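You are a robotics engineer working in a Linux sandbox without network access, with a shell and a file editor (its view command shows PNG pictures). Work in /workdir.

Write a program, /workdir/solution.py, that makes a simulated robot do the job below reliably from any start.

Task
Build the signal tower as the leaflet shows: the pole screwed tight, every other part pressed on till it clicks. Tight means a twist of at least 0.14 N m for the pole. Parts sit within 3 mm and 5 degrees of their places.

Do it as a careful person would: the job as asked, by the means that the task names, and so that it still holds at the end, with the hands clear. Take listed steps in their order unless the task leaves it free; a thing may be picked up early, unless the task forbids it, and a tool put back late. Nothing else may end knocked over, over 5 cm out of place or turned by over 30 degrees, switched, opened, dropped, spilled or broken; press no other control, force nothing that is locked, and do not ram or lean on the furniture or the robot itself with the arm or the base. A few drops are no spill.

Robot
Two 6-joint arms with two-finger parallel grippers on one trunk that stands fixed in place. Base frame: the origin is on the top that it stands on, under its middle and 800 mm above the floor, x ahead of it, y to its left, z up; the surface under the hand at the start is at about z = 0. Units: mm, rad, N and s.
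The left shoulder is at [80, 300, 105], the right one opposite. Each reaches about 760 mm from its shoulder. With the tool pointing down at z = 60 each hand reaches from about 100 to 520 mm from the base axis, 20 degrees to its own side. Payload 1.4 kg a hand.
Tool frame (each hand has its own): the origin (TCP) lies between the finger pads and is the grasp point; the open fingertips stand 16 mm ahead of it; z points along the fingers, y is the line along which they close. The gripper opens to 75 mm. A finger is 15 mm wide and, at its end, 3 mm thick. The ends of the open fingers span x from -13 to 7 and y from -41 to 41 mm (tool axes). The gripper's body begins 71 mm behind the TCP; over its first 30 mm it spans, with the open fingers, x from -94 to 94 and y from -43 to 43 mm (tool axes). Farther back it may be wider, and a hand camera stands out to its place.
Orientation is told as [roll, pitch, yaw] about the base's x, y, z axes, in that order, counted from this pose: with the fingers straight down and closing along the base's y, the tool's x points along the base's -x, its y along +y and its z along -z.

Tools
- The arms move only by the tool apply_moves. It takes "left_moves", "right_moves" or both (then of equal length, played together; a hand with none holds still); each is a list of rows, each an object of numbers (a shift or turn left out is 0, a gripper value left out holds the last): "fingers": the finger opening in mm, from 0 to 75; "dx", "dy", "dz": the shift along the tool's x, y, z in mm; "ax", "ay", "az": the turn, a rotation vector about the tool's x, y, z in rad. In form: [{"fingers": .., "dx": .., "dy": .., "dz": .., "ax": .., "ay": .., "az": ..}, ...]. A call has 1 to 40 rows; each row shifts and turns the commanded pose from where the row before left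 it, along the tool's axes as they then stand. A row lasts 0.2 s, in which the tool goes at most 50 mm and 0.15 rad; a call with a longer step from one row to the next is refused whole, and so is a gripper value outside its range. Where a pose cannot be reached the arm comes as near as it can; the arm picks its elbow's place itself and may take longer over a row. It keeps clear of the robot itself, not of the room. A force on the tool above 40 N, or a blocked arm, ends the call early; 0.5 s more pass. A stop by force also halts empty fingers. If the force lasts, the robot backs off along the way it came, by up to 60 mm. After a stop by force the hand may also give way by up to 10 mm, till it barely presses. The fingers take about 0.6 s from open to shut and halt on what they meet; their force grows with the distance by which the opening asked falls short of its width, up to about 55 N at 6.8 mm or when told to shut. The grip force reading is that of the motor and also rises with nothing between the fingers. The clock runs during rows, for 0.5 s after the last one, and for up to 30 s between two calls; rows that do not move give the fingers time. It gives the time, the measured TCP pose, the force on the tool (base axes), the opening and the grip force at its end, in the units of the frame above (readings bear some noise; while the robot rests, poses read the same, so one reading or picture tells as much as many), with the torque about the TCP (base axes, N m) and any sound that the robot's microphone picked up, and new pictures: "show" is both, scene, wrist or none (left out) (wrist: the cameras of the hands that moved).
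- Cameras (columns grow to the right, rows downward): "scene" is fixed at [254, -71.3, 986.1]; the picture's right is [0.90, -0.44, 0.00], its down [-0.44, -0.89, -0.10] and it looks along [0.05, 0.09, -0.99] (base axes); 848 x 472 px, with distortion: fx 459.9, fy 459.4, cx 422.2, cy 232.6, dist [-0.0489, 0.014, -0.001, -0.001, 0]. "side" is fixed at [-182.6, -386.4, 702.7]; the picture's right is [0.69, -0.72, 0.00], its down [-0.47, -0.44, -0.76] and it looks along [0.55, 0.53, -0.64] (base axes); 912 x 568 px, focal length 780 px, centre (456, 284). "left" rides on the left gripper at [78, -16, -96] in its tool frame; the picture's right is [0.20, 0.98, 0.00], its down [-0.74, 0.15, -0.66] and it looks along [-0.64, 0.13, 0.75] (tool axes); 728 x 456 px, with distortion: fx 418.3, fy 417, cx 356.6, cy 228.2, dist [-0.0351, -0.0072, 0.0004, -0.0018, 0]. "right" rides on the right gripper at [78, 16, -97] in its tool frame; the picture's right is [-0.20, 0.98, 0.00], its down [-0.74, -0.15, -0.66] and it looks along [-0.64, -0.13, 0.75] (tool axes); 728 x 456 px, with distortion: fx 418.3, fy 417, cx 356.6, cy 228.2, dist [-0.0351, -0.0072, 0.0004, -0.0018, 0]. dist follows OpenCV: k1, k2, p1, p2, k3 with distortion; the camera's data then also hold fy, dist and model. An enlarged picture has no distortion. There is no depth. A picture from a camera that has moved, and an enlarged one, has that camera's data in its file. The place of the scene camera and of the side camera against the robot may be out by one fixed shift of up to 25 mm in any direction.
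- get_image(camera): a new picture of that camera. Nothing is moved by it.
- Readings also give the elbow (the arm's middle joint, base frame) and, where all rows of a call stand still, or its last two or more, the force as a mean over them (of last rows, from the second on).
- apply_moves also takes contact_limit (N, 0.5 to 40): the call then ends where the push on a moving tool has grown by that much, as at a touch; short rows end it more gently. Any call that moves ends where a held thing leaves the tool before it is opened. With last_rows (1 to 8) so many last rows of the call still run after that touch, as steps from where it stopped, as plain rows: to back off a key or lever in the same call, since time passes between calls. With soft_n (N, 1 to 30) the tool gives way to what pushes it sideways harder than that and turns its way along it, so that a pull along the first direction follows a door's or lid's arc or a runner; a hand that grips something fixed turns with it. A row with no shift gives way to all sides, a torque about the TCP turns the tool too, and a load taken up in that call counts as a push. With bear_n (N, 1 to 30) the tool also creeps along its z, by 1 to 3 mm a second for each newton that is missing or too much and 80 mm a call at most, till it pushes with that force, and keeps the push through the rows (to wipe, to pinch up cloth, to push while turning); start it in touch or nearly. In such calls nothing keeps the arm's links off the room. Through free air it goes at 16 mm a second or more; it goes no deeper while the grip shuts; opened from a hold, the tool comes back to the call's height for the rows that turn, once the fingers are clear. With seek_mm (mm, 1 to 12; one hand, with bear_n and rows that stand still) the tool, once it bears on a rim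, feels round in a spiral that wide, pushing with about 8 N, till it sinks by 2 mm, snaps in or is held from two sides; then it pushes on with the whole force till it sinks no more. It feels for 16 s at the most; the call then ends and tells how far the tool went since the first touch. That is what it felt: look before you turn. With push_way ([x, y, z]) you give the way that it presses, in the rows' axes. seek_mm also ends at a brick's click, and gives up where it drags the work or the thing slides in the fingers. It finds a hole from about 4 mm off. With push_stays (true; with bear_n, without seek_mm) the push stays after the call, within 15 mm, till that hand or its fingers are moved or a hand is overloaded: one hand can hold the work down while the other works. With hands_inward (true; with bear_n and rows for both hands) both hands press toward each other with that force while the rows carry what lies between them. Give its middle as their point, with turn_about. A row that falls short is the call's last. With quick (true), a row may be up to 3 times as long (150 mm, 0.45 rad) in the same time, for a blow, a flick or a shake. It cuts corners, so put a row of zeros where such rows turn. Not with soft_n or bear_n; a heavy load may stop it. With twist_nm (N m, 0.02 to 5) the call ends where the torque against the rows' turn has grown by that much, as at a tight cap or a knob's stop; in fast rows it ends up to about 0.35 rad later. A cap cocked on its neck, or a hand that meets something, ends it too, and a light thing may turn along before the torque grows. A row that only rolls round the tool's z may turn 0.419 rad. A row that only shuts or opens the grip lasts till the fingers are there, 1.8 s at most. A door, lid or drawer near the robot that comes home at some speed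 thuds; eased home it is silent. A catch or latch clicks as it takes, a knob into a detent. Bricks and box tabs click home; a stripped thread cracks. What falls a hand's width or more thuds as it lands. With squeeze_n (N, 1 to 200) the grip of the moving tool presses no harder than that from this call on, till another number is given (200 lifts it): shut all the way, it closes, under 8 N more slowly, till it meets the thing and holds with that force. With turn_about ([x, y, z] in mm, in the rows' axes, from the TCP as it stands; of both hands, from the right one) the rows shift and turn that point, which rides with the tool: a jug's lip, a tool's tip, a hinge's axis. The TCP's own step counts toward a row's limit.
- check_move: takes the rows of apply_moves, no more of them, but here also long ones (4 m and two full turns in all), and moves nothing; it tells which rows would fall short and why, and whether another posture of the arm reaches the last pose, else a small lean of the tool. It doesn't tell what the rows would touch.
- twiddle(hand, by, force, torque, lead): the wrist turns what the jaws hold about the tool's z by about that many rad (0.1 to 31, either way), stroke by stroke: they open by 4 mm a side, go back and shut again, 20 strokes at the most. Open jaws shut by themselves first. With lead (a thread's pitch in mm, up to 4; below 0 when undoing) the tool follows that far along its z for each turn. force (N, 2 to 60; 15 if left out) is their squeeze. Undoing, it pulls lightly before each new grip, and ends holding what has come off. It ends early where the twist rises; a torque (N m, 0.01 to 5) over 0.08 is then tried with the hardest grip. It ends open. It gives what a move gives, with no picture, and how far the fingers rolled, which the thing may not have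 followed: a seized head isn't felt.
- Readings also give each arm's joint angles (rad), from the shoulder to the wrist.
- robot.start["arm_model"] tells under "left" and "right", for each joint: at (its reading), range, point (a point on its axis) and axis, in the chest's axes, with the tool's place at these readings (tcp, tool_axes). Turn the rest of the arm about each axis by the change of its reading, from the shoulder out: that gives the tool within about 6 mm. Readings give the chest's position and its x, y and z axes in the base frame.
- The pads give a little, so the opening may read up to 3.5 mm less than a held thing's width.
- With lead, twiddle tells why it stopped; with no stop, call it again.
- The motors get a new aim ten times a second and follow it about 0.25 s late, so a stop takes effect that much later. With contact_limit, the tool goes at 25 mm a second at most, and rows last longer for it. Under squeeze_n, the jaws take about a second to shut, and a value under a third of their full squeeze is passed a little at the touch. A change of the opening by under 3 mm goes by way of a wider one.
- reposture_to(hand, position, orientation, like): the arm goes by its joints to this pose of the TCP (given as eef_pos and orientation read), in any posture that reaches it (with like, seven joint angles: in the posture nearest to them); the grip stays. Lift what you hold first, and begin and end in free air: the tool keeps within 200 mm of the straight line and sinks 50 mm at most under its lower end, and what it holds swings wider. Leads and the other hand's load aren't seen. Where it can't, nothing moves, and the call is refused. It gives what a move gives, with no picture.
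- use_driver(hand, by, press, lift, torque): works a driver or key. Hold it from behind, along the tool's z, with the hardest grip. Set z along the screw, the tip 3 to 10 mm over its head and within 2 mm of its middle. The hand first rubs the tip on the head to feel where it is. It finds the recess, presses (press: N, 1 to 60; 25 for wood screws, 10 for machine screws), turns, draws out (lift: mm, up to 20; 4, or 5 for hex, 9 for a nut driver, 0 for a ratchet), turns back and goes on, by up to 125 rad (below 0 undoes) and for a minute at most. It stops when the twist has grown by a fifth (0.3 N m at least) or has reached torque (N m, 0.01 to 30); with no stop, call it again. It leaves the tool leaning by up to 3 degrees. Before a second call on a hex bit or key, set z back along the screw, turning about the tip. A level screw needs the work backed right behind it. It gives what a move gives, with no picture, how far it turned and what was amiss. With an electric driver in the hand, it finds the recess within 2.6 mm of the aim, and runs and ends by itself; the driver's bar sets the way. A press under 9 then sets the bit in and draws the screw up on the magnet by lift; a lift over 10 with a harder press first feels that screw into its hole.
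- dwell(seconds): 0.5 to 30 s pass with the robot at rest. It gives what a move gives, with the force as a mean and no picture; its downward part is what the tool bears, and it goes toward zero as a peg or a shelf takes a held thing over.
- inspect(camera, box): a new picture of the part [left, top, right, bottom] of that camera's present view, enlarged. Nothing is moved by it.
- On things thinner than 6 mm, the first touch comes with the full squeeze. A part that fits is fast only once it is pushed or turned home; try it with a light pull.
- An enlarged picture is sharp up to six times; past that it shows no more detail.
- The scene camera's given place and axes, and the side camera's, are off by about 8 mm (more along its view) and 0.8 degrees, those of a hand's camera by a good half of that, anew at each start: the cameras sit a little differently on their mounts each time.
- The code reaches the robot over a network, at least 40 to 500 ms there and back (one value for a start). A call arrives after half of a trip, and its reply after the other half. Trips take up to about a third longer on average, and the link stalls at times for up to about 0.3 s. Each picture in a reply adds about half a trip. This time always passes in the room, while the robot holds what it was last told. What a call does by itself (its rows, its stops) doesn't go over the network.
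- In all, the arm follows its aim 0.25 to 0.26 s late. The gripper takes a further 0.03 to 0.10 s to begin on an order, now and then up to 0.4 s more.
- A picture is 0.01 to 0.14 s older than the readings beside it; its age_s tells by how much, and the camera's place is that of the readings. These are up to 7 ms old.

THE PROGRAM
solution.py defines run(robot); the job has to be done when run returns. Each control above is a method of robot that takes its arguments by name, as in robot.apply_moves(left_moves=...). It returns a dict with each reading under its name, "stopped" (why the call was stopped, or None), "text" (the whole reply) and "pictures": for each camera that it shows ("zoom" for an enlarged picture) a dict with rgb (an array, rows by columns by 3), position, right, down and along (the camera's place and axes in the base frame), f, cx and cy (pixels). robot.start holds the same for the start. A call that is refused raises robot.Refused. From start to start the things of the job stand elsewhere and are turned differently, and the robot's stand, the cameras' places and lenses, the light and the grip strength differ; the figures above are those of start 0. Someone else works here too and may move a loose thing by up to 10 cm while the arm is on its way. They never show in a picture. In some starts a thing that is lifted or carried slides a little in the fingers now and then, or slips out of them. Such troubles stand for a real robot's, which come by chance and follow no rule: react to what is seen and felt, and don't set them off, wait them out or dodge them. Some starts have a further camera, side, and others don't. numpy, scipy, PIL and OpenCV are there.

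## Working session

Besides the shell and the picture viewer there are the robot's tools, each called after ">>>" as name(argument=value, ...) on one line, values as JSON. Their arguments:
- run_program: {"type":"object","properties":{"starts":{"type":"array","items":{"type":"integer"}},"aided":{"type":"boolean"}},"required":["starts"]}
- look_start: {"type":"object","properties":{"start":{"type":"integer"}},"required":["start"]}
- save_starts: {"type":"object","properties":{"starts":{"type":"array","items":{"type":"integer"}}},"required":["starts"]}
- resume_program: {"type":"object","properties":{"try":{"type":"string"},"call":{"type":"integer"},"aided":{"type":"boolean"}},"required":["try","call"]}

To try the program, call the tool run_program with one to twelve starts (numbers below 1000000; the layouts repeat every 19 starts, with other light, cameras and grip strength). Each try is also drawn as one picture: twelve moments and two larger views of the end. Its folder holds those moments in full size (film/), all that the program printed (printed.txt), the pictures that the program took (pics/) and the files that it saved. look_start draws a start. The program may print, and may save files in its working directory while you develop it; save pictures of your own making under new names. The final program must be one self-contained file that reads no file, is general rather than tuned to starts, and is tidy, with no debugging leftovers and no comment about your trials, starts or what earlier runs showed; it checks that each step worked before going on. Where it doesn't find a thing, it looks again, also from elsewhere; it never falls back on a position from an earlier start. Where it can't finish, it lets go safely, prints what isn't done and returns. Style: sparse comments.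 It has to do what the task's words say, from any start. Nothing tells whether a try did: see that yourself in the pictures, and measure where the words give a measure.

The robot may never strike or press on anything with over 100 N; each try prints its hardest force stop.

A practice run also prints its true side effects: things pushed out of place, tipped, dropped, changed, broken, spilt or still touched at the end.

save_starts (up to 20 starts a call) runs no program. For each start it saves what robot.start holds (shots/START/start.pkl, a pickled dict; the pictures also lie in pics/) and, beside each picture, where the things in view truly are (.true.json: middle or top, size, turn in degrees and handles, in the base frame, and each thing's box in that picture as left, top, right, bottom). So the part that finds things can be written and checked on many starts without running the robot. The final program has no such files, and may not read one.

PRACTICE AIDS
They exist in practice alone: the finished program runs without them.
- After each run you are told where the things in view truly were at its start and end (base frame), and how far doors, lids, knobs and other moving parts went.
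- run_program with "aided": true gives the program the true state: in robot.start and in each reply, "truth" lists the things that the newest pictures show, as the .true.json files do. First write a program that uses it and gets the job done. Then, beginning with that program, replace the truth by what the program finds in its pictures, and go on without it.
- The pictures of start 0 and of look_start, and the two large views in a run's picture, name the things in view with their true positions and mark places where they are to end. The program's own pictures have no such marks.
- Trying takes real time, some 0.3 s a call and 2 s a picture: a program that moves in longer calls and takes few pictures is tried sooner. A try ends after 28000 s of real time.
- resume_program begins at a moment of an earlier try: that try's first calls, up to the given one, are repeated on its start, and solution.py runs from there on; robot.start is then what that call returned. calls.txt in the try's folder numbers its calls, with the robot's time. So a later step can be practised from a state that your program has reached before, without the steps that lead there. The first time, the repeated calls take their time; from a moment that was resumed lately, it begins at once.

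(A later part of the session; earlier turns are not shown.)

```bash
cd /workdir && ls && wc -l src/*.py && cat src/a_geometry.py src/b_shapes.py
```

```text
__pycache__
an1.py
an10.py
an11.py
an12.py
an13.py
an14.py
an15.py
an16.py
an17.py
an18.py
an19.py
an2.py
an20.py
an21.py
an22.py
an3.py
an4.py
an5.py
an6.py
an7.py
an8.py
an9.py
cal.pkl
cal0.pkl
data.py
fits.pkl
lib.py
mk.sh
pics
pr.py
runs
shots
show.py
solution.py
src
start0
t1.py
t2.py
tools.py
tops.pkl
v
  107 src/a_geometry.py
  122 src/b_shapes.py
  250 src/c_vision.py
  140 src/d_arm.py
  122 src/e_world.py
   39 src/exp1.py
   21 src/exp2.py
   26 src/exp3.py
   34 src/expbase.py
   29 src/f_survey.py
   30 src/kin0.py
  110 src/vis0.py
   17 src/x4.py
   23 src/x5.py
   20 src/x6.py
    6 src/x7.py
   12 src/x8.py
   58 src/x9.py
   93 src/xbase.py
 1259 total
"""Builds the signal tower: screws the pole onto the foot, then presses the other parts on in the leaflet's order."""
from dataclasses import dataclass
from functools import lru_cache

import cv2
import numpy as np
from scipy import ndimage
from scipy.optimize import least_squares
from scipy.spatial.transform import Rotation

UP = np.array([0., 0, 1])
DOWN = np.diag([-1., 1, -1])


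def unit(v):
    return v / np.maximum(np.sqrt((v * v).sum(-1, keepdims=True)), 1e-9)


def rot(v):
    return Rotation.from_rotvec(np.reshape(v, (-1, 3))).as_matrix().reshape(np.shape(v) + (3,))


def rotvec(R):
    return Rotation.from_matrix(R).as_rotvec()


def about(axis, angle):
    return rot(np.multiply.outer(angle, np.eye(3)[axis]))


def heading(angle):
    return np.stack([np.cos(angle), np.sin(angle), 0 * angle], -1)


def bearing(v):
    return np.arctan2(v[..., 1], v[..., 0])


def grid(*values):
    """All combinations of the values, as one flat array for each."""
    return [g.ravel() for g in np.meshgrid(*values, indexing="ij")]


def frame_of(axis):
    x, y, z = axis
    sign = 1. if z >= 0 else -1.
    a = -1 / (sign + z)
    return np.array([[1 + sign * x * x * a, x * y * a, x], [sign * x * y * a, sign + y * y * a, y], [-sign * x, -y, z]])


def degrees_between(a, b):
    return np.degrees(np.arccos(np.clip(a @ b, -1, 1)))


def upright(axis):
    """The shortest turn that brings axis to the vertical."""
    return rot(unit(np.cross(axis, UP)) * np.radians(degrees_between(axis, UP)))


# ---------------------------------------------------------------- kinematics

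class Chain:
    """One arm. Joint angles: swing, shoulder, elbow, wrist pitch, wrist side, roll."""
    LOW = np.array([-2.3, -1.3, .42, -1.536, -1.4, -2.059])
    HIGH = np.array([2.3, 2., 2.95, 1.536, 1.4, 2.059])
    OFFSET, UPPER, FORE, BEND, WRIST = 20., 264., np.hypot(245, 60), np.arctan2(60, 245), 74.
    TOOL = np.array([44., 0, 166.3])

    def __init__(self, base):
        self.base = base

    def links(self, q):
        """Shoulder, elbow, wrist, the crossing of the last two axes, TCP; and the tool's axes."""
        out = heading(q[..., 0])
        def along(angle):
            return out * np.sin(angle)[..., None] + UP * np.cos(angle)[..., None]
        pitch = q[..., 1] + q[..., 2] + q[..., 3]
        shoulder = self.base + self.OFFSET * out
        elbow = shoulder + self.UPPER * along(q[..., 1])
        wrist = elbow + self.FORE * along(q[..., 1] + q[..., 2] - self.BEND)
        cross = wrist + self.WRIST * along(pitch)
        R = about(2, q[..., 0]) @ about(1, pitch - np.pi) @ about(0, q[..., 4]) @ about(2, q[..., 5]) @ DOWN
        return shoulder, elbow, wrist, cross, cross + R @ self.TOOL, R

    def pose(self, q):
        return self.links(q)[4:]

    def joints(self, p, R):
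        """Joint angles of tool poses, NaN where they are out of reach."""
        w = p - R @ self.TOOL - self.base
        swing = bearing(w)
        M = about(2, -swing) @ R @ DOWN
        pitch = np.arctan2(M[..., 0, 2], M[..., 2, 2]) + np.pi
        r = np.hypot(w[..., 0], w[..., 1]) - self.OFFSET - self.WRIST * np.sin(pitch)
        z = w[..., 2] - self.WRIST * np.cos(pitch)
        c = (r ** 2 + z ** 2 - self.UPPER ** 2 - self.FORE ** 2) / (2 * self.UPPER * self.FORE)
        knee = np.arccos(np.where(abs(c) < 1, c, np.nan))
        lift = np.arctan2(r, z) - np.arctan2(self.FORE * np.sin(knee), self.UPPER + self.FORE * np.cos(knee))
        return np.stack([swing, lift, knee + self.BEND, pitch - lift - knee - self.BEND,
                         -np.arcsin(np.clip(M[..., 1, 2], -1, 1)), np.arctan2(M[..., 1, 0], M[..., 1, 1])], -1)

    def jacobian(self, q, point):
        """Motion of a point that rides with the tool (rows 0 to 2) and its turn (rows 3 to 5) for each joint."""
        shoulder, elbow, wrist, cross, _, R = self.links(q)
        side = heading(q[0] + np.pi / 2)
        axes = np.array([UP, side, side, side, np.cross(side, unit(wrist - cross)), -R[:, 2]])
        return np.c_[np.cross(axes, point - np.array([self.base, shoulder, elbow, wrist, cross, cross])), axes].T


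# ---------------------------------------------------------------- shapes

class Shape:
    """A round part: its outline (radius, height) from bottom to top, and the circles that show on it.

    A circle is (radius, height, and the slopes in degrees of the two faces that must look at the camera).
    Edges lower than shaded are lost in the part's shadow.
    """

    def __init__(self, outline, circles, bulk=None, shaded=-1):
        self.outline = np.array(outline, float)
        self.circles = np.array(circles, float)
        self.radius, self.height = self.outline.max(0)
        self.shaded = shaded
        self.bulk = bulk or [(self.radius, self.height)]
        d = unit(np.diff(self.outline, axis=0))
        self.normals = np.c_[d[:, 1], -d[:, 0]]

    def inside(self, X, margin):
        z = X[..., 2]
        r = np.interp(z, self.outline[1:-1, 1], self.outline[1:-1, 0])
        return (z > -margin) & (z < self.height + margin) & (np.hypot(X[..., 0], X[..., 1]) < r + margin)

    @lru_cache(maxsize=None)
    def samples(self, step):
        """Points on the rings, with the normals of the faces that meet there; and points on the walls."""
        corners = [(*p, a, b, False) for p, a, b in zip(self.outline[1:-1], self.normals[:-1], self.normals[1:])
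                   if a[0] * b[1] > a[1] * b[0]]
        drawn = [(r, z, *heading(np.radians(slopes))[:, :2], True) for r, z, *slopes in self.circles]
        rings = []
        for r, z, a, b, always in corners + drawn:
            out = heading(np.linspace(0, 2 * np.pi, max(12, int(2 * np.pi * r / step)), endpoint=False))
            rings.append((r * out + z * UP, np.cross(UP, out), a[0] * out + a[1] * UP, b[0] * out + b[1] * UP,
                          np.full(len(out), always)))
        walls = [(*(p + (i + .5) / count * (q - p)), *n) for p, q, n in zip(self.outline, self.outline[1:], self.normals)
                 if n[0] > .3 for count in [int(np.linalg.norm(q - p) / step + .3)] for i in range(count)]
        return [np.concatenate(column) for column in zip(*rings)], np.reshape(walls, (-1, 4))

    def edges(self, eye, step):
        """Points and tangents of the edges seen from eye, all in the shape's own frame."""
        (X, T, A, B, always), walls = self.samples(1.25 ** round(np.log(step) / np.log(1.25)))
        sight = unit(eye - X)
        a, b = (sight * A).sum(1), (sight * B).sum(1)
        shown = np.where(always, np.minimum(a, b) > .05, a * b < 0)
        r, z, nr, nz = np.tile(walls.T, 2)[..., None]
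        c = (r - nz * (eye[2] - z) / nr)[:, 0] / max(np.hypot(eye[0], eye[1]), 1e-6)
        out = heading(bearing(eye) + np.arccos(np.clip(c, -1, 1)) * np.repeat([-1, 1], len(walls)))
        X, T = np.vstack([X[shown], (r * out + z * UP)[abs(c) < 1]]), np.vstack([T[shown], (nr * UP - nz * out)[abs(c) < 1]])
        depths = 1.5 * ((2 * self.radius + self.height) / 1.5) ** (np.arange(13)[:, None] / 13)
        seen = ~self.inside(X[:, None] + unit(eye - X)[:, None] * depths, -.25).any(1) & (X[:, 2] > self.shaded)
        return X[seen], T[seen]


FOOT = Shape([(0, 0), (60, 0), (60, 14), (59.4, 15.4), (58, 16), (5.5, 22), (5.5, 33), (4.8, 34), (0, 34)],
             [(4.8, 34, 40, 90), (5.3, 22, 0, 80), (59.6, 15, 0, 80)], bulk=[(60, 17), (30, 20), (6, 34)], shaded=1)
POLE = Shape([(0, 0), (12.5, 0), (12.5, 49.5), (12, 50), (9, 50), (9, 60.5), (7.5, 62), (0, 62)],
             [(12.5, 14, 0, 0), (12.3, 49.8, 0, 90), (7.5, 62, 45, 90), (12.5, 0, -90, 0), (6.5, 0, -90, -90)])
SOCKET = [(9, 0, 90, 90), (6.3, 0, 90, 90), (21.2, -1.5, 0, 45)]
TERMINAL = Shape([(0, 0), (25, 0), (25, 31), (24, 32), (21.2, 32), (21.2, 36.5), (19.7, 38), (0, 38)],
                 [*np.add(SOCKET, [0, 38, 0, 0]), (25, 31, 0, 45), (25, 13, 0, 0), (25, 24, 0, 0)])
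LENS = Shape([(0, 0), (25, 0), (25, 42), (21.2, 42), (21.2, 46.5), (19.7, 48), (0, 48)],
             [*np.add(SOCKET, [0, 48, 0, 0]), (25, 42, 0, 90), (21.2, 42, 0, 90), (25, 0, -90, 0)])
LAMP = Shape([(0, 0), (3.2, 0), (4.5, 1.3), (4.5, 9), (8.5, 9), (8.5, 30), (7.5, 31), (0, 31)],
             [(8.2, 30.7, 0, 90), (8.5, 9, -90, 0)])
COVER = Shape([(0, 0), (25, 0), (25, 15), (24.4, 16.4), (23, 17), (0, 17)], [(24.4, 16.4, 0, 90)])


@dataclass(frozen=True)
class Part:
    """A piece of the tower, and the height of its underside there."""
    name: str
    shape: Shape
    colour: str
    seat: float


BASE = Part("foot", FOOT, "black", 0)
STACK = [Part("pole", POLE, "metal", 23), Part("terminal unit", TERMINAL, "black", 73),
         Part("green lamp", LAMP, "green", 102), Part("green lens", LENS, "green", 105),
         Part("yellow lamp", LAMP, "yellow", 144), Part("yellow lens", LENS, "yellow", 147),
         Part("red lamp", LAMP, "red", 186), Part("red lens", LENS, "red", 189), Part("top cover", COVER, "black", 231)]


@dataclass
class Pose:
    """Where a round part is: the middle of its underside, and its axis."""
    p: np.ndarray
    axis: np.ndarray

    def at(self, height):
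        return self.p + height * self.axis

    def out_of(self, p, R):
        return Pose(p + R @ self.p, R @ self.axis)

    def within(self, p, R):
        return Pose((self.p - p) @ R, self.axis @ R)

    @property
    def tilt(self):
        return degrees_between(self.axis, UP)


def solid(shape, pose, margin=1.):
    return lambda X: shape.inside((X - pose.p) @ frame_of(pose.axis), margin)


# Along the tool's z: the x of a finger's slanted edge, and the finger's thickness. Its straight edge is at x = 7.
FINGER_Z = np.array([-71., -55, -42, -35, -20, 0, 16])
FINGER_X = np.array([-96., -94, -66, -55, -39, -17, -6])
FINGER_THICK = np.array([30., 30, 28, 24, 16, 9, 3])
FINGER_EDGE = 7.
PAD_EDGE = np.array([(5.3, 0, 15), (-5.7, 0, 15), (-17.8, 0, 1.5), (-28, 0, -11)])
TIP = np.array([0., 0, 15])


def in_fingers(X, opening, margin):
    x, y, z = X[..., 0], abs(X[..., 1]) - opening / 2, X[..., 2]
    return ((z < FINGER_Z[-1] + margin) & (x < FINGER_EDGE + margin) & (x > np.interp(z, FINGER_Z, FINGER_X) - margin)
            & (y > -margin) & (y < np.interp(z, FINGER_Z, FINGER_THICK) + margin))
```

```bash
cd /workdir && cat src/c_vision.py
```

```text
# ---------------------------------------------------------------- vision

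HUES = {"red": (358, 12), "yellow": (43, 8), "green": (135, 22), "blue": (217, 12)}


def ramp(x, zero, one):
    return np.clip((x - zero) / (one - zero), 0, 1)


def sample(image, u):
    return cv2.remap(image, np.float32(u).reshape(-1, 1, 2), None, cv2.INTER_LINEAR)[:, 0]


def doubled(n):
    """Directions with twice their angle, so that opposite ones count alike."""
    return np.float32(np.c_[n[:, 0] ** 2 - n[:, 1] ** 2, 2 * n[:, 0] * n[:, 1]])


def camera_pose(picture):
    u, _, v = np.linalg.svd(np.array([picture["right"], picture["down"], picture["along"]]).T)
    return np.array(picture["position"], float), u @ v


class View:
    """An undistorted picture, the place of its camera, and the solids known to block its sight."""

    def __init__(self, picture, t, R, blockers=()):
        self.t, self.R, self.blockers = t, R, list(blockers)
        self.rgb = picture["rgb"]
        self.f = np.array([picture["f"], picture.get("fy", picture["f"])])
        self.c = np.array([picture["cx"], picture["cy"]])
        if np.any(picture.get("dist", 0)):
            K = np.array([[self.f[0], 0, self.c[0]], [0, self.f[1], self.c[1]], [0, 0, 1]])
            self.rgb = cv2.undistort(self.rgb, K, np.array(picture["dist"], float))
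        self.tints = {}
        self.size = np.array(self.rgb.shape[1::-1])
        self.tone = cv2.GaussianBlur(np.sqrt(self.rgb.astype(np.float32) + 10), (0, 0), .8)
        gx, gy = cv2.Sobel(self.tone, -1, 1, 0) / 8, cv2.Sobel(self.tone, -1, 0, 1) / 8
        self.grain = np.dstack([(gx * gx - gy * gy).sum(2), 2 * (gx * gy).sum(2)])
        self.grain /= (gx * gx + gy * gy).sum(2, keepdims=True) + .01

    def tint(self, colour):
        """How surely each pixel has a colour, from 0 to 1."""
        if colour not in self.tints:
            hue, saturation, value = cv2.split(cv2.cvtColor(self.rgb.astype(np.float32), cv2.COLOR_RGB2HSV))
            chroma = saturation * value / (value + 40)
            if colour in HUES:
                middle, width = HUES[colour]
                tint = ramp(chroma, .14, .3) * ramp(abs((hue - middle + 180) % 360 - 180), width + 8, width)
            elif colour == "black":
                tint = ramp(chroma, .3, .18) * ramp(value, 150, 110)
            else:
                tint = np.maximum(ramp(chroma, .3, .18), self.tint("blue"))
            self.tints[colour] = tint
        return self.tints[colour]

    def project(self, X):
        c = (X - self.t) @ self.R
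        return self.f * c[..., :2] / np.maximum(c[..., 2:], 1) + self.c

    def ray(self, u):
        return np.concatenate([(u - self.c) / self.f, np.ones(u.shape[:-1] + (1,))], -1) @ self.R.T

    def on_level(self, u, z):
        d = self.ray(u)
        return self.t + d * (z - self.t[2]) / np.minimum(d[..., 2:], -.05)

    def scale(self, X):
        return self.f[0] / max((X - self.t) @ self.R[:, 2], 1)

    def holds(self, u, margin=4):
        return ((u > margin) & (u < self.size - margin)).all(-1)

    def sees(self, X):
        seen = self.holds(self.project(X))
        if not self.blockers:
            return seen
        rays = X[:, None] + unit(self.t - X)[:, None] * np.r_[0:60:2., 60:260:4.][:, None]
        ahead = (rays - self.t) @ self.R[:, 2] > 20
        for blocker in self.blockers:
            seen &= ~(blocker(rays) & ahead).any(1)
        return seen

    def trace(self, X, T):
        """Picture points and picture normals of edge points with tangents."""
        u = self.project(X)
        d = unit(self.project(X + .1 * T) - u)
        return u, np.c_[-d[:, 1], d[:, 0]]

    def outline(self, shape, pose, step):
        F = frame_of(pose.axis)
        X, T = shape.edges((self.t - pose.p) @ F, step)
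        return X @ F.T + pose.p, T @ F.T

    def snap(self, u, n, reach):
        """Offset along n from u to the likeliest edge, and that edge's strength."""
        s = np.arange(-np.ceil(reach) - 1, np.ceil(reach) + 1.01, .5)
        across = u[:, None] + n[:, None] * s[:, None]
        t = np.c_[-n[:, 1], n[:, 0]][:, None]
        line = np.mean([cv2.remap(self.tone, (across + k * t).astype(np.float32), None, cv2.INTER_LINEAR,
                                  borderMode=cv2.BORDER_REPLICATE) for k in (-1.5, 0, 1.5)], 0)
        g = np.linalg.norm(line[:, 2:] - line[:, :-2], axis=2)
        before, g, after, s = g[:, :-2], g[:, 1:-1], g[:, 2:], s[2:-2]
        peak = (g >= after) & (g > before)
        best = np.arange(len(u)), (peak * g / (g + .4) * np.exp(-.8 * (s / reach) ** 2)).argmax(1)
        a, b, c, peak = before[best], g[best], after[best], peak[best]
        return s[best[1]] + peak * .25 * (a - c) / np.minimum(a - 2 * b + c, -1e-6), b * peak

    def pull(self, X, n):
        """How far the picture of each point X moves along n for a shift of X."""
        c = (X - self.t) @ self.R
        return np.c_[n * self.f, -(n * self.f * c[:, :2]).sum(1) / c[:, 2]] / c[:, 2:] @ self.R.T


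def robust_step(J, off, strength, reach, prior, prior_off):
    x = np.zeros(J.shape[1])
    for _ in range(5):
        w = strength ** 2 / (strength ** 2 + .02) / (1 + ((off - J @ x) / (.35 * reach)) ** 2) * 60 / len(off) / reach ** 2
        x = np.linalg.solve((J.T * w) @ J + prior, J.T @ (w * off) + prior @ prior_off)
    return x


def fit(view, shape, pose, reach=2.5, prior=None, spread=(30., 30., 30.), tilt_spread=20.):
    """Pulls the shape's edges onto the picture's. Gives the pose and the share of its edges that were found."""
    prior, half, k = prior or pose, shape.height / 2, view.scale(pose.at(shape.height / 2))
    weight = np.diag(np.r_[spread, np.radians([tilt_spread] * 2)] ** -2.)
    for mm in np.r_[np.geomspace(reach, .5, 7), .4, .4]:
        X, T = view.outline(shape, pose, max(.7, 4 / k))
        seen = view.sees(X)
        if seen.sum() < max(12, .25 * len(X)):
            return pose, 0.
        X, T, F, px = X[seen], T[seen], frame_of(pose.axis), max(mm * k, 1.5)
        u, n = view.trace(X, T)
        off, strength = view.snap(u, n, px)
        a = view.pull(X, n)
        x = robust_step(np.c_[a, np.cross(X - pose.at(half), a) @ F[:, :2]], off, strength, px, weight,
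                        np.r_[prior.at(half) - pose.at(half), np.cross(pose.axis, prior.axis) @ F[:, :2]])
        axis = rot(F[:, :2] @ x[3:]) @ pose.axis
        pose = Pose(pose.at(half) + x[:3] - half * axis, axis)
    return pose, float(np.mean((strength > .1) & (abs(off) < max(.8, .3 * k))))


def slide(view, shape, poses, radius, blur=1., level=False, peaks=1):
    """Slides the outline of each pose over the picture by up to radius mm. Gives (match, pose), best first."""
    middle = poses[0].at(shape.height / 2)
    zoom = min(1., 1.2 / blur / view.scale(middle))
    k = zoom * view.scale(middle)
    m, pad = int(radius * k) + 1, int(k * (np.hypot(shape.radius, shape.height / 2) * 1.5 + 20))
    corner = view.project(middle) - (m + pad) / zoom
    patch = cv2.warpAffine(view.grain, np.c_[np.eye(2), -corner], (int(2 * (m + pad) / zoom),) * 2)
    patch = cv2.GaussianBlur(cv2.resize(patch, (2 * (m + pad),) * 2, interpolation=cv2.INTER_AREA), (0, 0), .7 * blur * k)
    found = []
    for pose in poses:
        u, n = view.trace(*view.outline(shape, pose, 1.5 * blur))
        u = np.clip(np.round((u - corner + .5) * zoom - .5).astype(int) - m, 0, 2 * pad - 1)
        (left, top), (right, bottom) = u.min(0), u.max(0) + 1
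        stencil = np.zeros((bottom - top, right - left, 2), np.float32)
        np.add.at(stencil, (u[:, 1] - top, u[:, 0] - left), doubled(n) / len(u))
        match = cv2.matchTemplate(patch[top:bottom + 2 * m, left:right + 2 * m], stencil, cv2.TM_CCORR)
        middle = pose.at(shape.height / 2)
        for _ in range(peaks):
            _, best, _, at = cv2.minMaxLoc(match)
            cv2.circle(match, at, int(k * shape.radius), -1, -1)
            shift = view.R[:, :2] @ (np.array(at) - m) / zoom / view.scale(middle)
            if level:
                shift = view.on_level(view.project(middle + shift), middle[2]) - middle
            found.append((best, Pose(pose.p + shift, pose.axis)))
    return sorted(found, key=lambda f: -f[0])


def refind(view, shape, pose, radius, depths=(0.,), **prior):
    """Finds a part that is within radius mm of pose and turned about alike."""
    sight = unit(pose.p - view.t)
    starts = slide(view, shape, [Pose(pose.p + d * sight, pose.axis) for d in depths], radius)
    return max((fit(view, shape, start, **prior) for _, start in starts[:2]), key=lambda f: f[1])


def likeness(view, part, pose):
    """How well the picture shows that part in that pose: above LIKELY if it does."""
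    shape, k = part.shape, view.scale(pose.p)
    X, T = view.outline(shape, pose, max(.7, 3 / k))
    seen = view.sees(X)
    if seen.sum() < max(12, .3 * len(X)):
        return 0.
    u, n = view.trace(X, T)
    edges = np.mean([(sample(view.grain, u + s * n) * doubled(n)).sum(1) for s in (-.5, .5)], 0)[seen].mean()
    middle = view.project(pose.at(shape.height / 2))
    inner = np.vstack([middle + share * (u[seen] - middle) for share in (.45, .65, .85)])
    score = edges - .6 * (1 - sample(view.tint(part.colour), inner).mean())
    hull = cv2.convexHull(np.float32(u), returnPoints=False)[:, 0]
    if part.colour in HUES:
        outer = (u + 4 * k * unit(u - middle))[hull[seen[hull]]]
        score -= .5 * sample(view.tint(part.colour), np.vstack([outer, [[-9, -9]]])).mean()
    return float(score)


def resting(shape, spot, tilts):
    """Poses with the part's middle over a spot, tipped by these angles in all directions."""
    poses = []
    for tilt in np.radians(tilts):
        count = max(1, round(np.sin(tilt) * (14 + shape.height / 4)))
        middle = spot + (abs(np.cos(tilt)) * shape.height / 2 + np.sin(tilt) * shape.radius) * UP
        axes = np.sin(tilt) * heading(np.arange(count) * 2 * np.pi / count) + np.cos(tilt) * UP
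        poses += [Pose(middle - shape.height / 2 * axis, axis) for axis in axes]
    return poses


def search(view, part, spots, radius, tilts, count=8):
    """Looks for a part within radius of spots on the table. Gives (likeness, pose), best first."""
    shape, starts, chosen = part.shape, [], []
    for spot in spots:
        starts += slide(view, shape, resting(shape, spot, tilts), radius, 1., level=True, peaks=1 + (radius > 50))[:12]
    for _, start in sorted(starts, key=lambda s: -s[0] - .08 * s[1].axis[2]):
        near = [c for c in chosen if np.linalg.norm(c.at(shape.height / 2) - start.at(shape.height / 2)) < 15]
        if len(chosen) < count and len(near) < (3 if len(spots) > 1 else count):
            chosen += [start] * all(degrees_between(c.axis, start.axis) > 20 for c in near)
    poses = [fit(view, shape, start, spread=(10, 10, 6), tilt_spread=1. if part is BASE else 15.)[0] for start in chosen]
    return sorted(((likeness(view, part, pose) - .1 * (pose.tilt > 120), pose) for pose in poses), key=lambda f: -f[0])


def search_all(view, part, thorough=False):
    """Looks for a part on all of the table that a picture shows."""
    shape = part.shape
    if part.colour in HUES:
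        _, _, stats, middles = cv2.connectedComponentsWithStats(np.uint8(view.tint(part.colour) > .5))
        spots = view.on_level(middles[1:], 6 + shape.height / 2)
        areas = stats[1:, cv2.CC_STAT_AREA] / np.array([view.scale(spot) for spot in spots]) ** 2
        spots, radius = spots[(areas > .7 * shape.radius ** 2) & (areas < 16 * shape.radius ** 2)], shape.radius + 2
    else:
        spots, radius = np.transpose(grid(*(np.arange(low + 75, high, 150) for low, high in AREA.T), [0])), 77
    spots[:, 2] = 0 if part is BASE else 6
    tilts = (0,) if part is BASE else (0, 30, 90, 180) if thorough else (0, 20) if part.colour == "black" else (0, 90)
    return search(view, part, spots[view.holds(view.project(spots), -60)], radius, tilts, 6 if part.colour in HUES else 12)


def find_tips(view, opening):
    """The point between the fingertips, in a view whose camera is given in the tool's frame; and how well it fits."""
    share = np.linspace(.1, .9, 10)[:, None, None]
    X = (PAD_EDGE[:-1] + share * np.diff(PAD_EDGE, axis=0)).reshape(-1, 3) + [0, opening / 2, 0]
    X, T = np.vstack([X, X * [1, -1, 1]]), np.tile(np.diff(PAD_EDGE, axis=0), (2 * len(share), 1))
    found = []
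    for shift in (across * view.R[:, 0] + down * view.R[:, 1] for across in (-4, 0, 4) for down in (-4, 0, 4)):
        for px in (10, 7, 5, 3, 2, 1.5, 1.5):
            u, n = view.trace(X + shift, unit(T))
            off, strength = view.snap(u, n, px)
            shift = shift + robust_step(view.pull(X + shift, n), off, strength, px, np.eye(3) / 50, -shift)
        found.append((TIP + shift, np.mean((strength > .1) & (abs(off) < .8))))
    return max(found, key=lambda f: f[1])
```

```bash
cd /workdir && cat src/d_arm.py src/e_world.py src/f_survey.py
```

```text
# ---------------------------------------------------------------- arms

class Arm:
    """An arm with its calibration. Poses and joint angles are the true ones, unless they are called read."""
    PLAY = np.array([.006, .012, -.011, .008, .008, .007])
    SHAKE = (1.9, -1.7, 1.45, -1.25, 1.05, -.85, .6, -.3, 0)

    def __init__(self, robot, name):
        self.robot, self.name = robot, name
        start = robot.start
        self.side = 1 if name == "left" else -1
        points = np.array(start["arm_model"][name]["point"]) + start["chest position"]
        self.chain = Chain(np.array([*points[0, :2], points[1, 2]]))
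        self.offsets, self.mount_error, self.zoom = np.zeros(6), np.zeros(6), 1.
        self.take(start)
        self.aim, self.grip = self.read.copy(), 75.
        self.plain = start["pictures"][name]
        p, R = self.chain.pose(self.read)
        t, C = camera_pose(self.plain)
        self.mount = (t - p) @ R, R.T @ C

    def take(self, reply):
        R = Rotation.from_euler("xyz", reply[self.name + "_orientation"]).as_matrix() @ DOWN
        self.read = self.chain.joints(np.array(reply[self.name + "_eef_pos"]), R)
        self.opening = reply[self.name + "_opening"]
        self.reply = reply

    @property
    def q(self):
        return self.read + self.offsets

    def pose(self, q=None):
        return self.chain.pose(self.q if q is None else q)

    def joints(self, p, R):
        return self.chain.joints(p, R)

    def room(self, q):
        """The distance to the nearest joint limit; negative or NaN where q can't be had."""
        both = np.stack([q, q - self.offsets])
        return np.minimum(both - Chain.LOW, Chain.HIGH - both).min((0, -1))

    def camera(self, q, error=None):
        error = self.mount_error if error is None else error
        p, R = self.chain.pose(q)
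        C = R @ self.mount[1]
        return p + R @ self.mount[0] + C @ error[:3], C @ rot(error[3:])

    def view(self, picture):
        t, C = camera_pose(picture)
        R = C @ self.mount[1].T
        read = self.chain.joints(t - R @ self.mount[0], R)
        (p, R), opening = self.pose(read + self.offsets), self.opening
        view = View(picture, *self.camera(read + self.offsets), [lambda X: in_fingers((X - p) @ R, opening, 1.5)])
        view.read, view.f = read, view.f * self.zoom
        return view

    def look(self, at=None, half=None):
        """A picture of the hand's camera; with at, enlarged to about half mm around that point."""
        if at is None:
            return self.view(self.robot.get_image(camera=self.name)["pictures"][self.name])
        t, C = self.camera(self.q)
        c, plain = (at - t) @ C, self.plain
        size = np.array(plain["rgb"].shape[1::-1])
        reach = size * np.clip(half * plain["f"] / c[2] / size[1], .09, .5)
        u = np.clip(plain["f"] * c[:2] / c[2] + [plain["cx"], plain["cy"]], reach, size - reach)
        box = np.r_[u - reach, u + reach].round().tolist()
        return self.view(self.robot.inspect(camera=self.name, box=box)["pictures"]["zoom"])

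    def play(self, stations, fingers=None, step=40., **options):
        """Moves through postures, with one row for each that is near. Gives the reason if the robot stopped short."""
        self.grip = self.grip if fingers is None else fingers
        self.heard, path = "", [self.aim + self.offsets]
        for q in stations:
            path += self.between(path[-1], q, step)
        for first in range(1, len(path), 40):
            aims = np.array(path[first - 1:first + 40]) - self.offsets
            p, R = self.chain.pose(aims)
            steps = np.c_[np.einsum("nij,ni->nj", R[:-1], np.diff(p, axis=0)), rotvec(R[:-1].transpose(0, 2, 1) @ R[1:])]
            rows = [dict(zip(("dx", "dy", "dz", "ax", "ay", "az"), step.tolist())) for step in steps]
            rows[0]["fingers"] = float(self.grip)
            self.take(self.robot.apply_moves(**{self.name + "_moves": rows}, **options))
            self.heard += self.reply["text"]
            self.aim = aims[-1]
            if self.reply["stopped"] or "out of reach" in self.reply["text"]:
                self.aim = self.read.copy()
                return self.reply["stopped"] or "out of reach"
        return None

    def between(self, a, b, step=40., turn=.14):
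        """Postures from a (left out) to b, no more than a row apart."""
        p, R = self.chain.pose(np.linspace(a, b, 9))
        longest = max(np.linalg.norm(np.diff(p, axis=0), axis=1).max() / step,
                      np.linalg.norm(rotvec(R[:-1].transpose(0, 2, 1) @ R[1:]), axis=1).max() / turn)
        return list(np.linspace(a, b, int(8 * longest) + 2)[1:])

    def shake(self, q):
        """A dying wobble, after which friction leaves each joint at its aim instead of behind it."""
        return [q + k * self.PLAY for k in self.SHAKE]

    def go(self, stations, settle=False, **options):
        stop = self.play([*stations, *(self.shake(stations[-1]) if settle else []), stations[-1]], **options)
        if settle and not stop:
            self.aim += .7 * (self.read - self.aim)
        return stop

    def line(self, p, R, count=6):
        """Postures along the straight way from the present aim to a pose."""
        p0, R0 = self.pose(self.aim + self.offsets)
        s = np.arange(1, count + 1)[:, None] / count
        return self.joints(p0 + s * (p - p0), R0 @ rot(s * rotvec(R0.T @ R)))

    def fingers(self, opening, **options):
        return self.play([self.aim + self.offsets] * 3, opening, **options)


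def calibrate(arms, sightings, tips, foot):
    """Joint offsets, camera mounts and focal lengths. Gives the foot's place.

    sightings holds (arm, read joints, the foot in the camera's frame), tips each arm's fingertips in its camera's frame.
    """
    def misses(x):
        out = [(x[:2] - foot[:2]) / 30]
        for i, arm in enumerate(arms):
            offsets, error, (stretch,) = np.split(x[2 + 13 * i:15 + 13 * i], [6, 12])
            k, (t, C) = np.array([1, 1, 1 + stretch]), arm.mount
            out += [offsets / .04, error / [3, 3, 6, .008, .008, .008], [stretch / .02]]
            out += [(t + C @ (error[:3] + rot(error[3:]) @ (tip * k)) - TIP) for tip in tips[arm.name]]
            for _, read, seen in (s for s in sightings if s[0] is arm):
                pose = Pose(seen.p * k, seen.axis).out_of(*arm.camera(read + offsets, error))
                out += [(pose.p - [*x[:2], 0]) / .8, pose.axis[:2] / .005]
        return np.concatenate(out)

    x = least_squares(misses, np.r_[foot[:2], np.zeros(13 * len(arms))], loss="soft_l1", f_scale=2, x_scale="jac").x
    for i, arm in enumerate(arms):
        arm.offsets, arm.mount_error, (stretch,) = np.split(x[2 + 13 * i:15 + 13 * i], [6, 12])
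        arm.zoom = 1 + stretch
    return np.array([*x[:2], 0])


# ---------------------------------------------------------------- obstacles and paths

AREA = np.array([[40., -380], [640, 520]])
CLUTTER_TOP = 75.
LEAFLET_SIZE, LEAFLET_LEAN = np.array([420., 297]), np.radians(64)

# Balls that fill a finger (x, z, radius) and the rest of the left hand (x, y, z, radius), in the tool's frame.
FINGER_BALLS = np.array([(5, 14.5, 1.5), (0, 14.5, 1.5), (-5, 14.5, 1.5), (4, 7, 3), (-3, 7, 3), (-10, 7, 3),
                         (3, -2, 4.5), (-6, -2, 4.5), (-15, -2, 4.5), (2, -14, 7), (-12, -14, 7), (-25, -14, 7),
                         (0, -28, 10), (-18, -28, 10), (-36, -28, 10), (-2, -44, 14), (-28, -44, 14), (-54, -44, 14),
                         (-8, -60, 14), (-45, -60, 14), (-80, -60, 14)])
HAND_BALLS = np.array([(-44, 15, -98, 32), (-44, -15, -98, 32), (-5, 0, -98, 30), (-70, 0, -92, 26), (-44, 0, -135, 35),
                       (35, -5, -120, 14), (60, -10, -118, 14), (88, -16, -107, 22)])


def outside(*excess):
    """Signed distance to a box, from how far a point lies beyond each pair of its faces."""
    return np.sqrt(sum(np.maximum(e, 0) ** 2 for e in excess)) + np.minimum(np.maximum.reduce(excess), 0)


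def cylinder(X, pose, radius, height):
    d = X - pose.p
    h = d @ pose.axis
    return outside(np.sqrt(np.maximum(np.einsum("...i,...i", d, d) - h * h, 0)) - radius, abs(h - height / 2) - height / 2)


def leaflet_frame(yaw):
    """Axes along the leaflet's lower edge, up its face, and into it."""
    return about(2, yaw) @ about(1, np.pi / 2 - LEAFLET_LEAN) @ np.array([[0., 0, 1], [1, 0, 0], [0, 1, 0]])


class World:
    """What stands on the table, as far as it has been seen."""

    def __init__(self, arms):
        self.fixtures = [(Pose(np.zeros(3), UP), 65, 900)]
        self.fixtures += [(Pose(arm.chain.base * [1, 1, 0], UP), 48, 150) for arm in arms]
        self.things = {}
        self.layers = []
        self.leaflet = None

    def cells(self, X):
        cell = np.clip(X[..., :2] - AREA[0], 0, AREA[1] - AREA[0] - 1).astype(int)
        return cell[..., 0], cell[..., 1]

    def gap(self, X, without=None):
        """Distance from points to the nearest obstacle other than the table."""
        gaps = [cylinder(X, *fixture) for fixture in self.fixtures]
        gaps += [cylinder(X, pose, radius, height) for name, (shape, pose) in self.things.items() if name != without
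                 for radius, height in shape.bulk]
        cells = self.cells(X)
        gaps += [outside(away[cells], X[..., 2] - height) for height, away in self.layers]
        if self.leaflet is not None:
            s, u, n = np.moveaxis((X - self.leaflet[0]) @ leaflet_frame(self.leaflet[1]), -1, 0)
            gaps.append(outside(abs(s) - LEAFLET_SIZE[0] / 2, u - LEAFLET_SIZE[1], -n))
        return np.min(gaps, 0)

    def clearance(self, arm, q, opening, held=None, without=None):
        """For postures q: the gaps of the hand's, the load's and the links' balls, their middles and their radii."""
        shoulder, elbow, wrist, cross, p, R = arm.chain.links(q)
        x, z, r = FINGER_BALLS.T
        balls = [np.c_[x, side * (opening / 2 + r), z, r] for side in (1, -1)] + [HAND_BALLS * [1, arm.side, 1, 1]]
        if held:
            shape, pose = held
            balls += [[(*pose.at(h), shape.radius * 1.2) for h in shape.height * np.array([.15, .5, .85])]]
        balls = np.vstack(balls)
        X = p[..., None, :] + balls[:, :3] @ np.swapaxes(R, -1, -2)
        upper = unit(elbow - shoulder)[..., None, :]
        along = np.clip(((X - shoulder[..., None, :]) * upper).sum(-1, keepdims=True), 0, Chain.UPPER)
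        own = np.linalg.norm(X - shoulder[..., None, :] - along * upper, axis=-1) - 42
        links = [cross, wrist, *(elbow + k * (wrist - elbow) for k in (0, .25, .5, .75)), (shoulder + elbow) / 2]
        X = np.concatenate([X, np.stack(links, -2)], -2)
        radii = np.r_[balls[:, 3], [45] * len(links)]
        gaps = self.gap(X, without)
        gaps[..., :len(balls)] = np.minimum(gaps[..., :len(balls)], own)
        return gaps - radii, X, radii


def shifted(arm, q, shift):
    """The posture with the TCP shifted, and the tool leaning outward no more than it must; None if there is none."""
    p, R = arm.pose(q)
    options = arm.joints(p + shift, rot(np.outer(np.radians(np.arange(0, 60, 3)), heading(q[0] - np.pi / 2))) @ R)
    options = options[arm.room(options) > .03]
    return options[0] if len(options) else None


def route(world, arm, goal, opening, held=None, without=None):
    """Stations to a posture that keep off what is known, and above what may not be."""
    def detours(q):
        vias = [shifted(arm, q, up * UP - back * heading(q[0])) for up, back in zip(*grid((40, 85, 140, 220), (0, 90)))]
        return np.array([q] + [via for via in vias if via is not None])

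    def cost(a, b):
        path = np.linspace(a, b, 16)
        gaps, X, radii = world.clearance(arm, path, opening, held, without)
        gap, low = gaps.min(-1), (X[..., 2] - radii).min(-1)
        tip = np.gradient(X[..., 0, :], axis=0)
        length = np.linalg.norm(tip, axis=-1) + 100 * np.linalg.norm(b - a, axis=-1) / 15
        return (length * (1 + (np.maximum(35 - gap, 0) / 5) ** 2 + 500 * (np.minimum(gap, low) < 2))
                + np.linalg.norm(tip[..., :2], axis=-1) * np.maximum(CLUTTER_TOP - low, 0)).sum(0)

    first, last = detours(arm.aim + arm.offsets), detours(goal)
    total = cost(first[:1], first)[:, None] + cost(first[:, None], last[None]) + cost(last, last[:1])
    i, j = np.unravel_index(total.argmin(), total.shape)
    return ([first[i]] if i else []) + ([last[j]] if j else []) + [goal]


def viewpoints(world, arm, target, distances, without=None):
    """Postures from which the hand's camera sees a point above the fingers, and their lines of sight."""
    lean, side, roll, distance = grid(np.radians(np.arange(-5, 62, 8)), np.radians(np.arange(-45, 46, 15)),
                                      np.radians(np.arange(-90, 91, 22.5)), distances)
    R = about(2, bearing(target - arm.chain.base)) @ about(1, -lean) @ about(0, side) @ about(2, roll) @ DOWN
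    sight = R @ arm.mount[1] @ unit(np.array([0, -.26, 1]))
    q = arm.joints(target - distance[:, None] * sight - R @ arm.mount[0], R)
    fine = arm.room(q) > .1
    q, sight, distance = q[fine], sight[fine], distance[fine]
    gaps, X, radii = world.clearance(arm, q, 75.)
    ray = target - sight[:, None] * np.linspace(60, distance, 8).T[..., None]
    fine = (gaps.min(-1) > 25) & ((X[..., 2] - radii).min(-1) > CLUTTER_TOP) & (world.gap(ray, without).min(-1) > 12)
    return q[fine], sight[fine]


# ---------------------------------------------------------------- the table from above

def top_view(robot, camera="scene", scale=1.25):
    """Enlarged pictures of a fixed camera, joined into one that looks straight down with x up and y to the left."""
    plain = robot.get_image(camera=camera)["pictures"][camera]
    whole = View(plain, *camera_pose(plain))
    x, y = np.meshgrid(*(np.arange(high, low, -1 / scale) for low, high in AREA.T), indexing="ij")
    X = np.dstack([x, y, 0 * x])
    u = whole.project(X)
    shown = whole.holds(u, 1)
    coarse = cv2.remap(whole.rgb, u.astype(np.float32), None, cv2.INTER_LINEAR)
    low, high = u[shown].min(0), u[shown].max(0)
    counts = np.ceil((high - low) / whole.size / whole.scale(X[shown].mean(0)) * scale - .15).astype(int)
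    total, weight = coarse * 1e-3, np.full(x.shape + (1,), 1e-3)
    for corner in np.transpose(grid(*map(range, counts))):
        box = np.clip(low + (high - low) / counts * [corner, corner + 1] + [[-8], [8]], 0, whole.size)
        picture = robot.inspect(camera=camera, box=box.round().ravel().tolist())["pictures"]["zoom"]
        tile = View(picture, *camera_pose(picture))
        u = tile.project(X)
        depth = np.clip(np.minimum(u, tile.size - 1 - u).min(-1) - 2, 0, 40) * shown
        if depth.any():
            fine = cv2.remap(tile.rgb, u.astype(np.float32), None, cv2.INTER_LINEAR)
            gain = np.median((coarse[depth > 0] + 1.) / (fine[depth > 0] + 1.), 0)
            total, weight = total + fine * gain * depth[..., None] ** 2, weight + depth[..., None] ** 2
    cy, cx = (AREA[1] - whole.t[:2]) * scale
    picture = dict(rgb=np.clip(total / weight, 0, 255).astype(np.uint8), f=scale * whole.t[2], cx=cx, cy=cy)
    return View(picture, whole.t, np.array([[0., -1, 0], [-1, 0, 0], [0, 0, -1]]))
```

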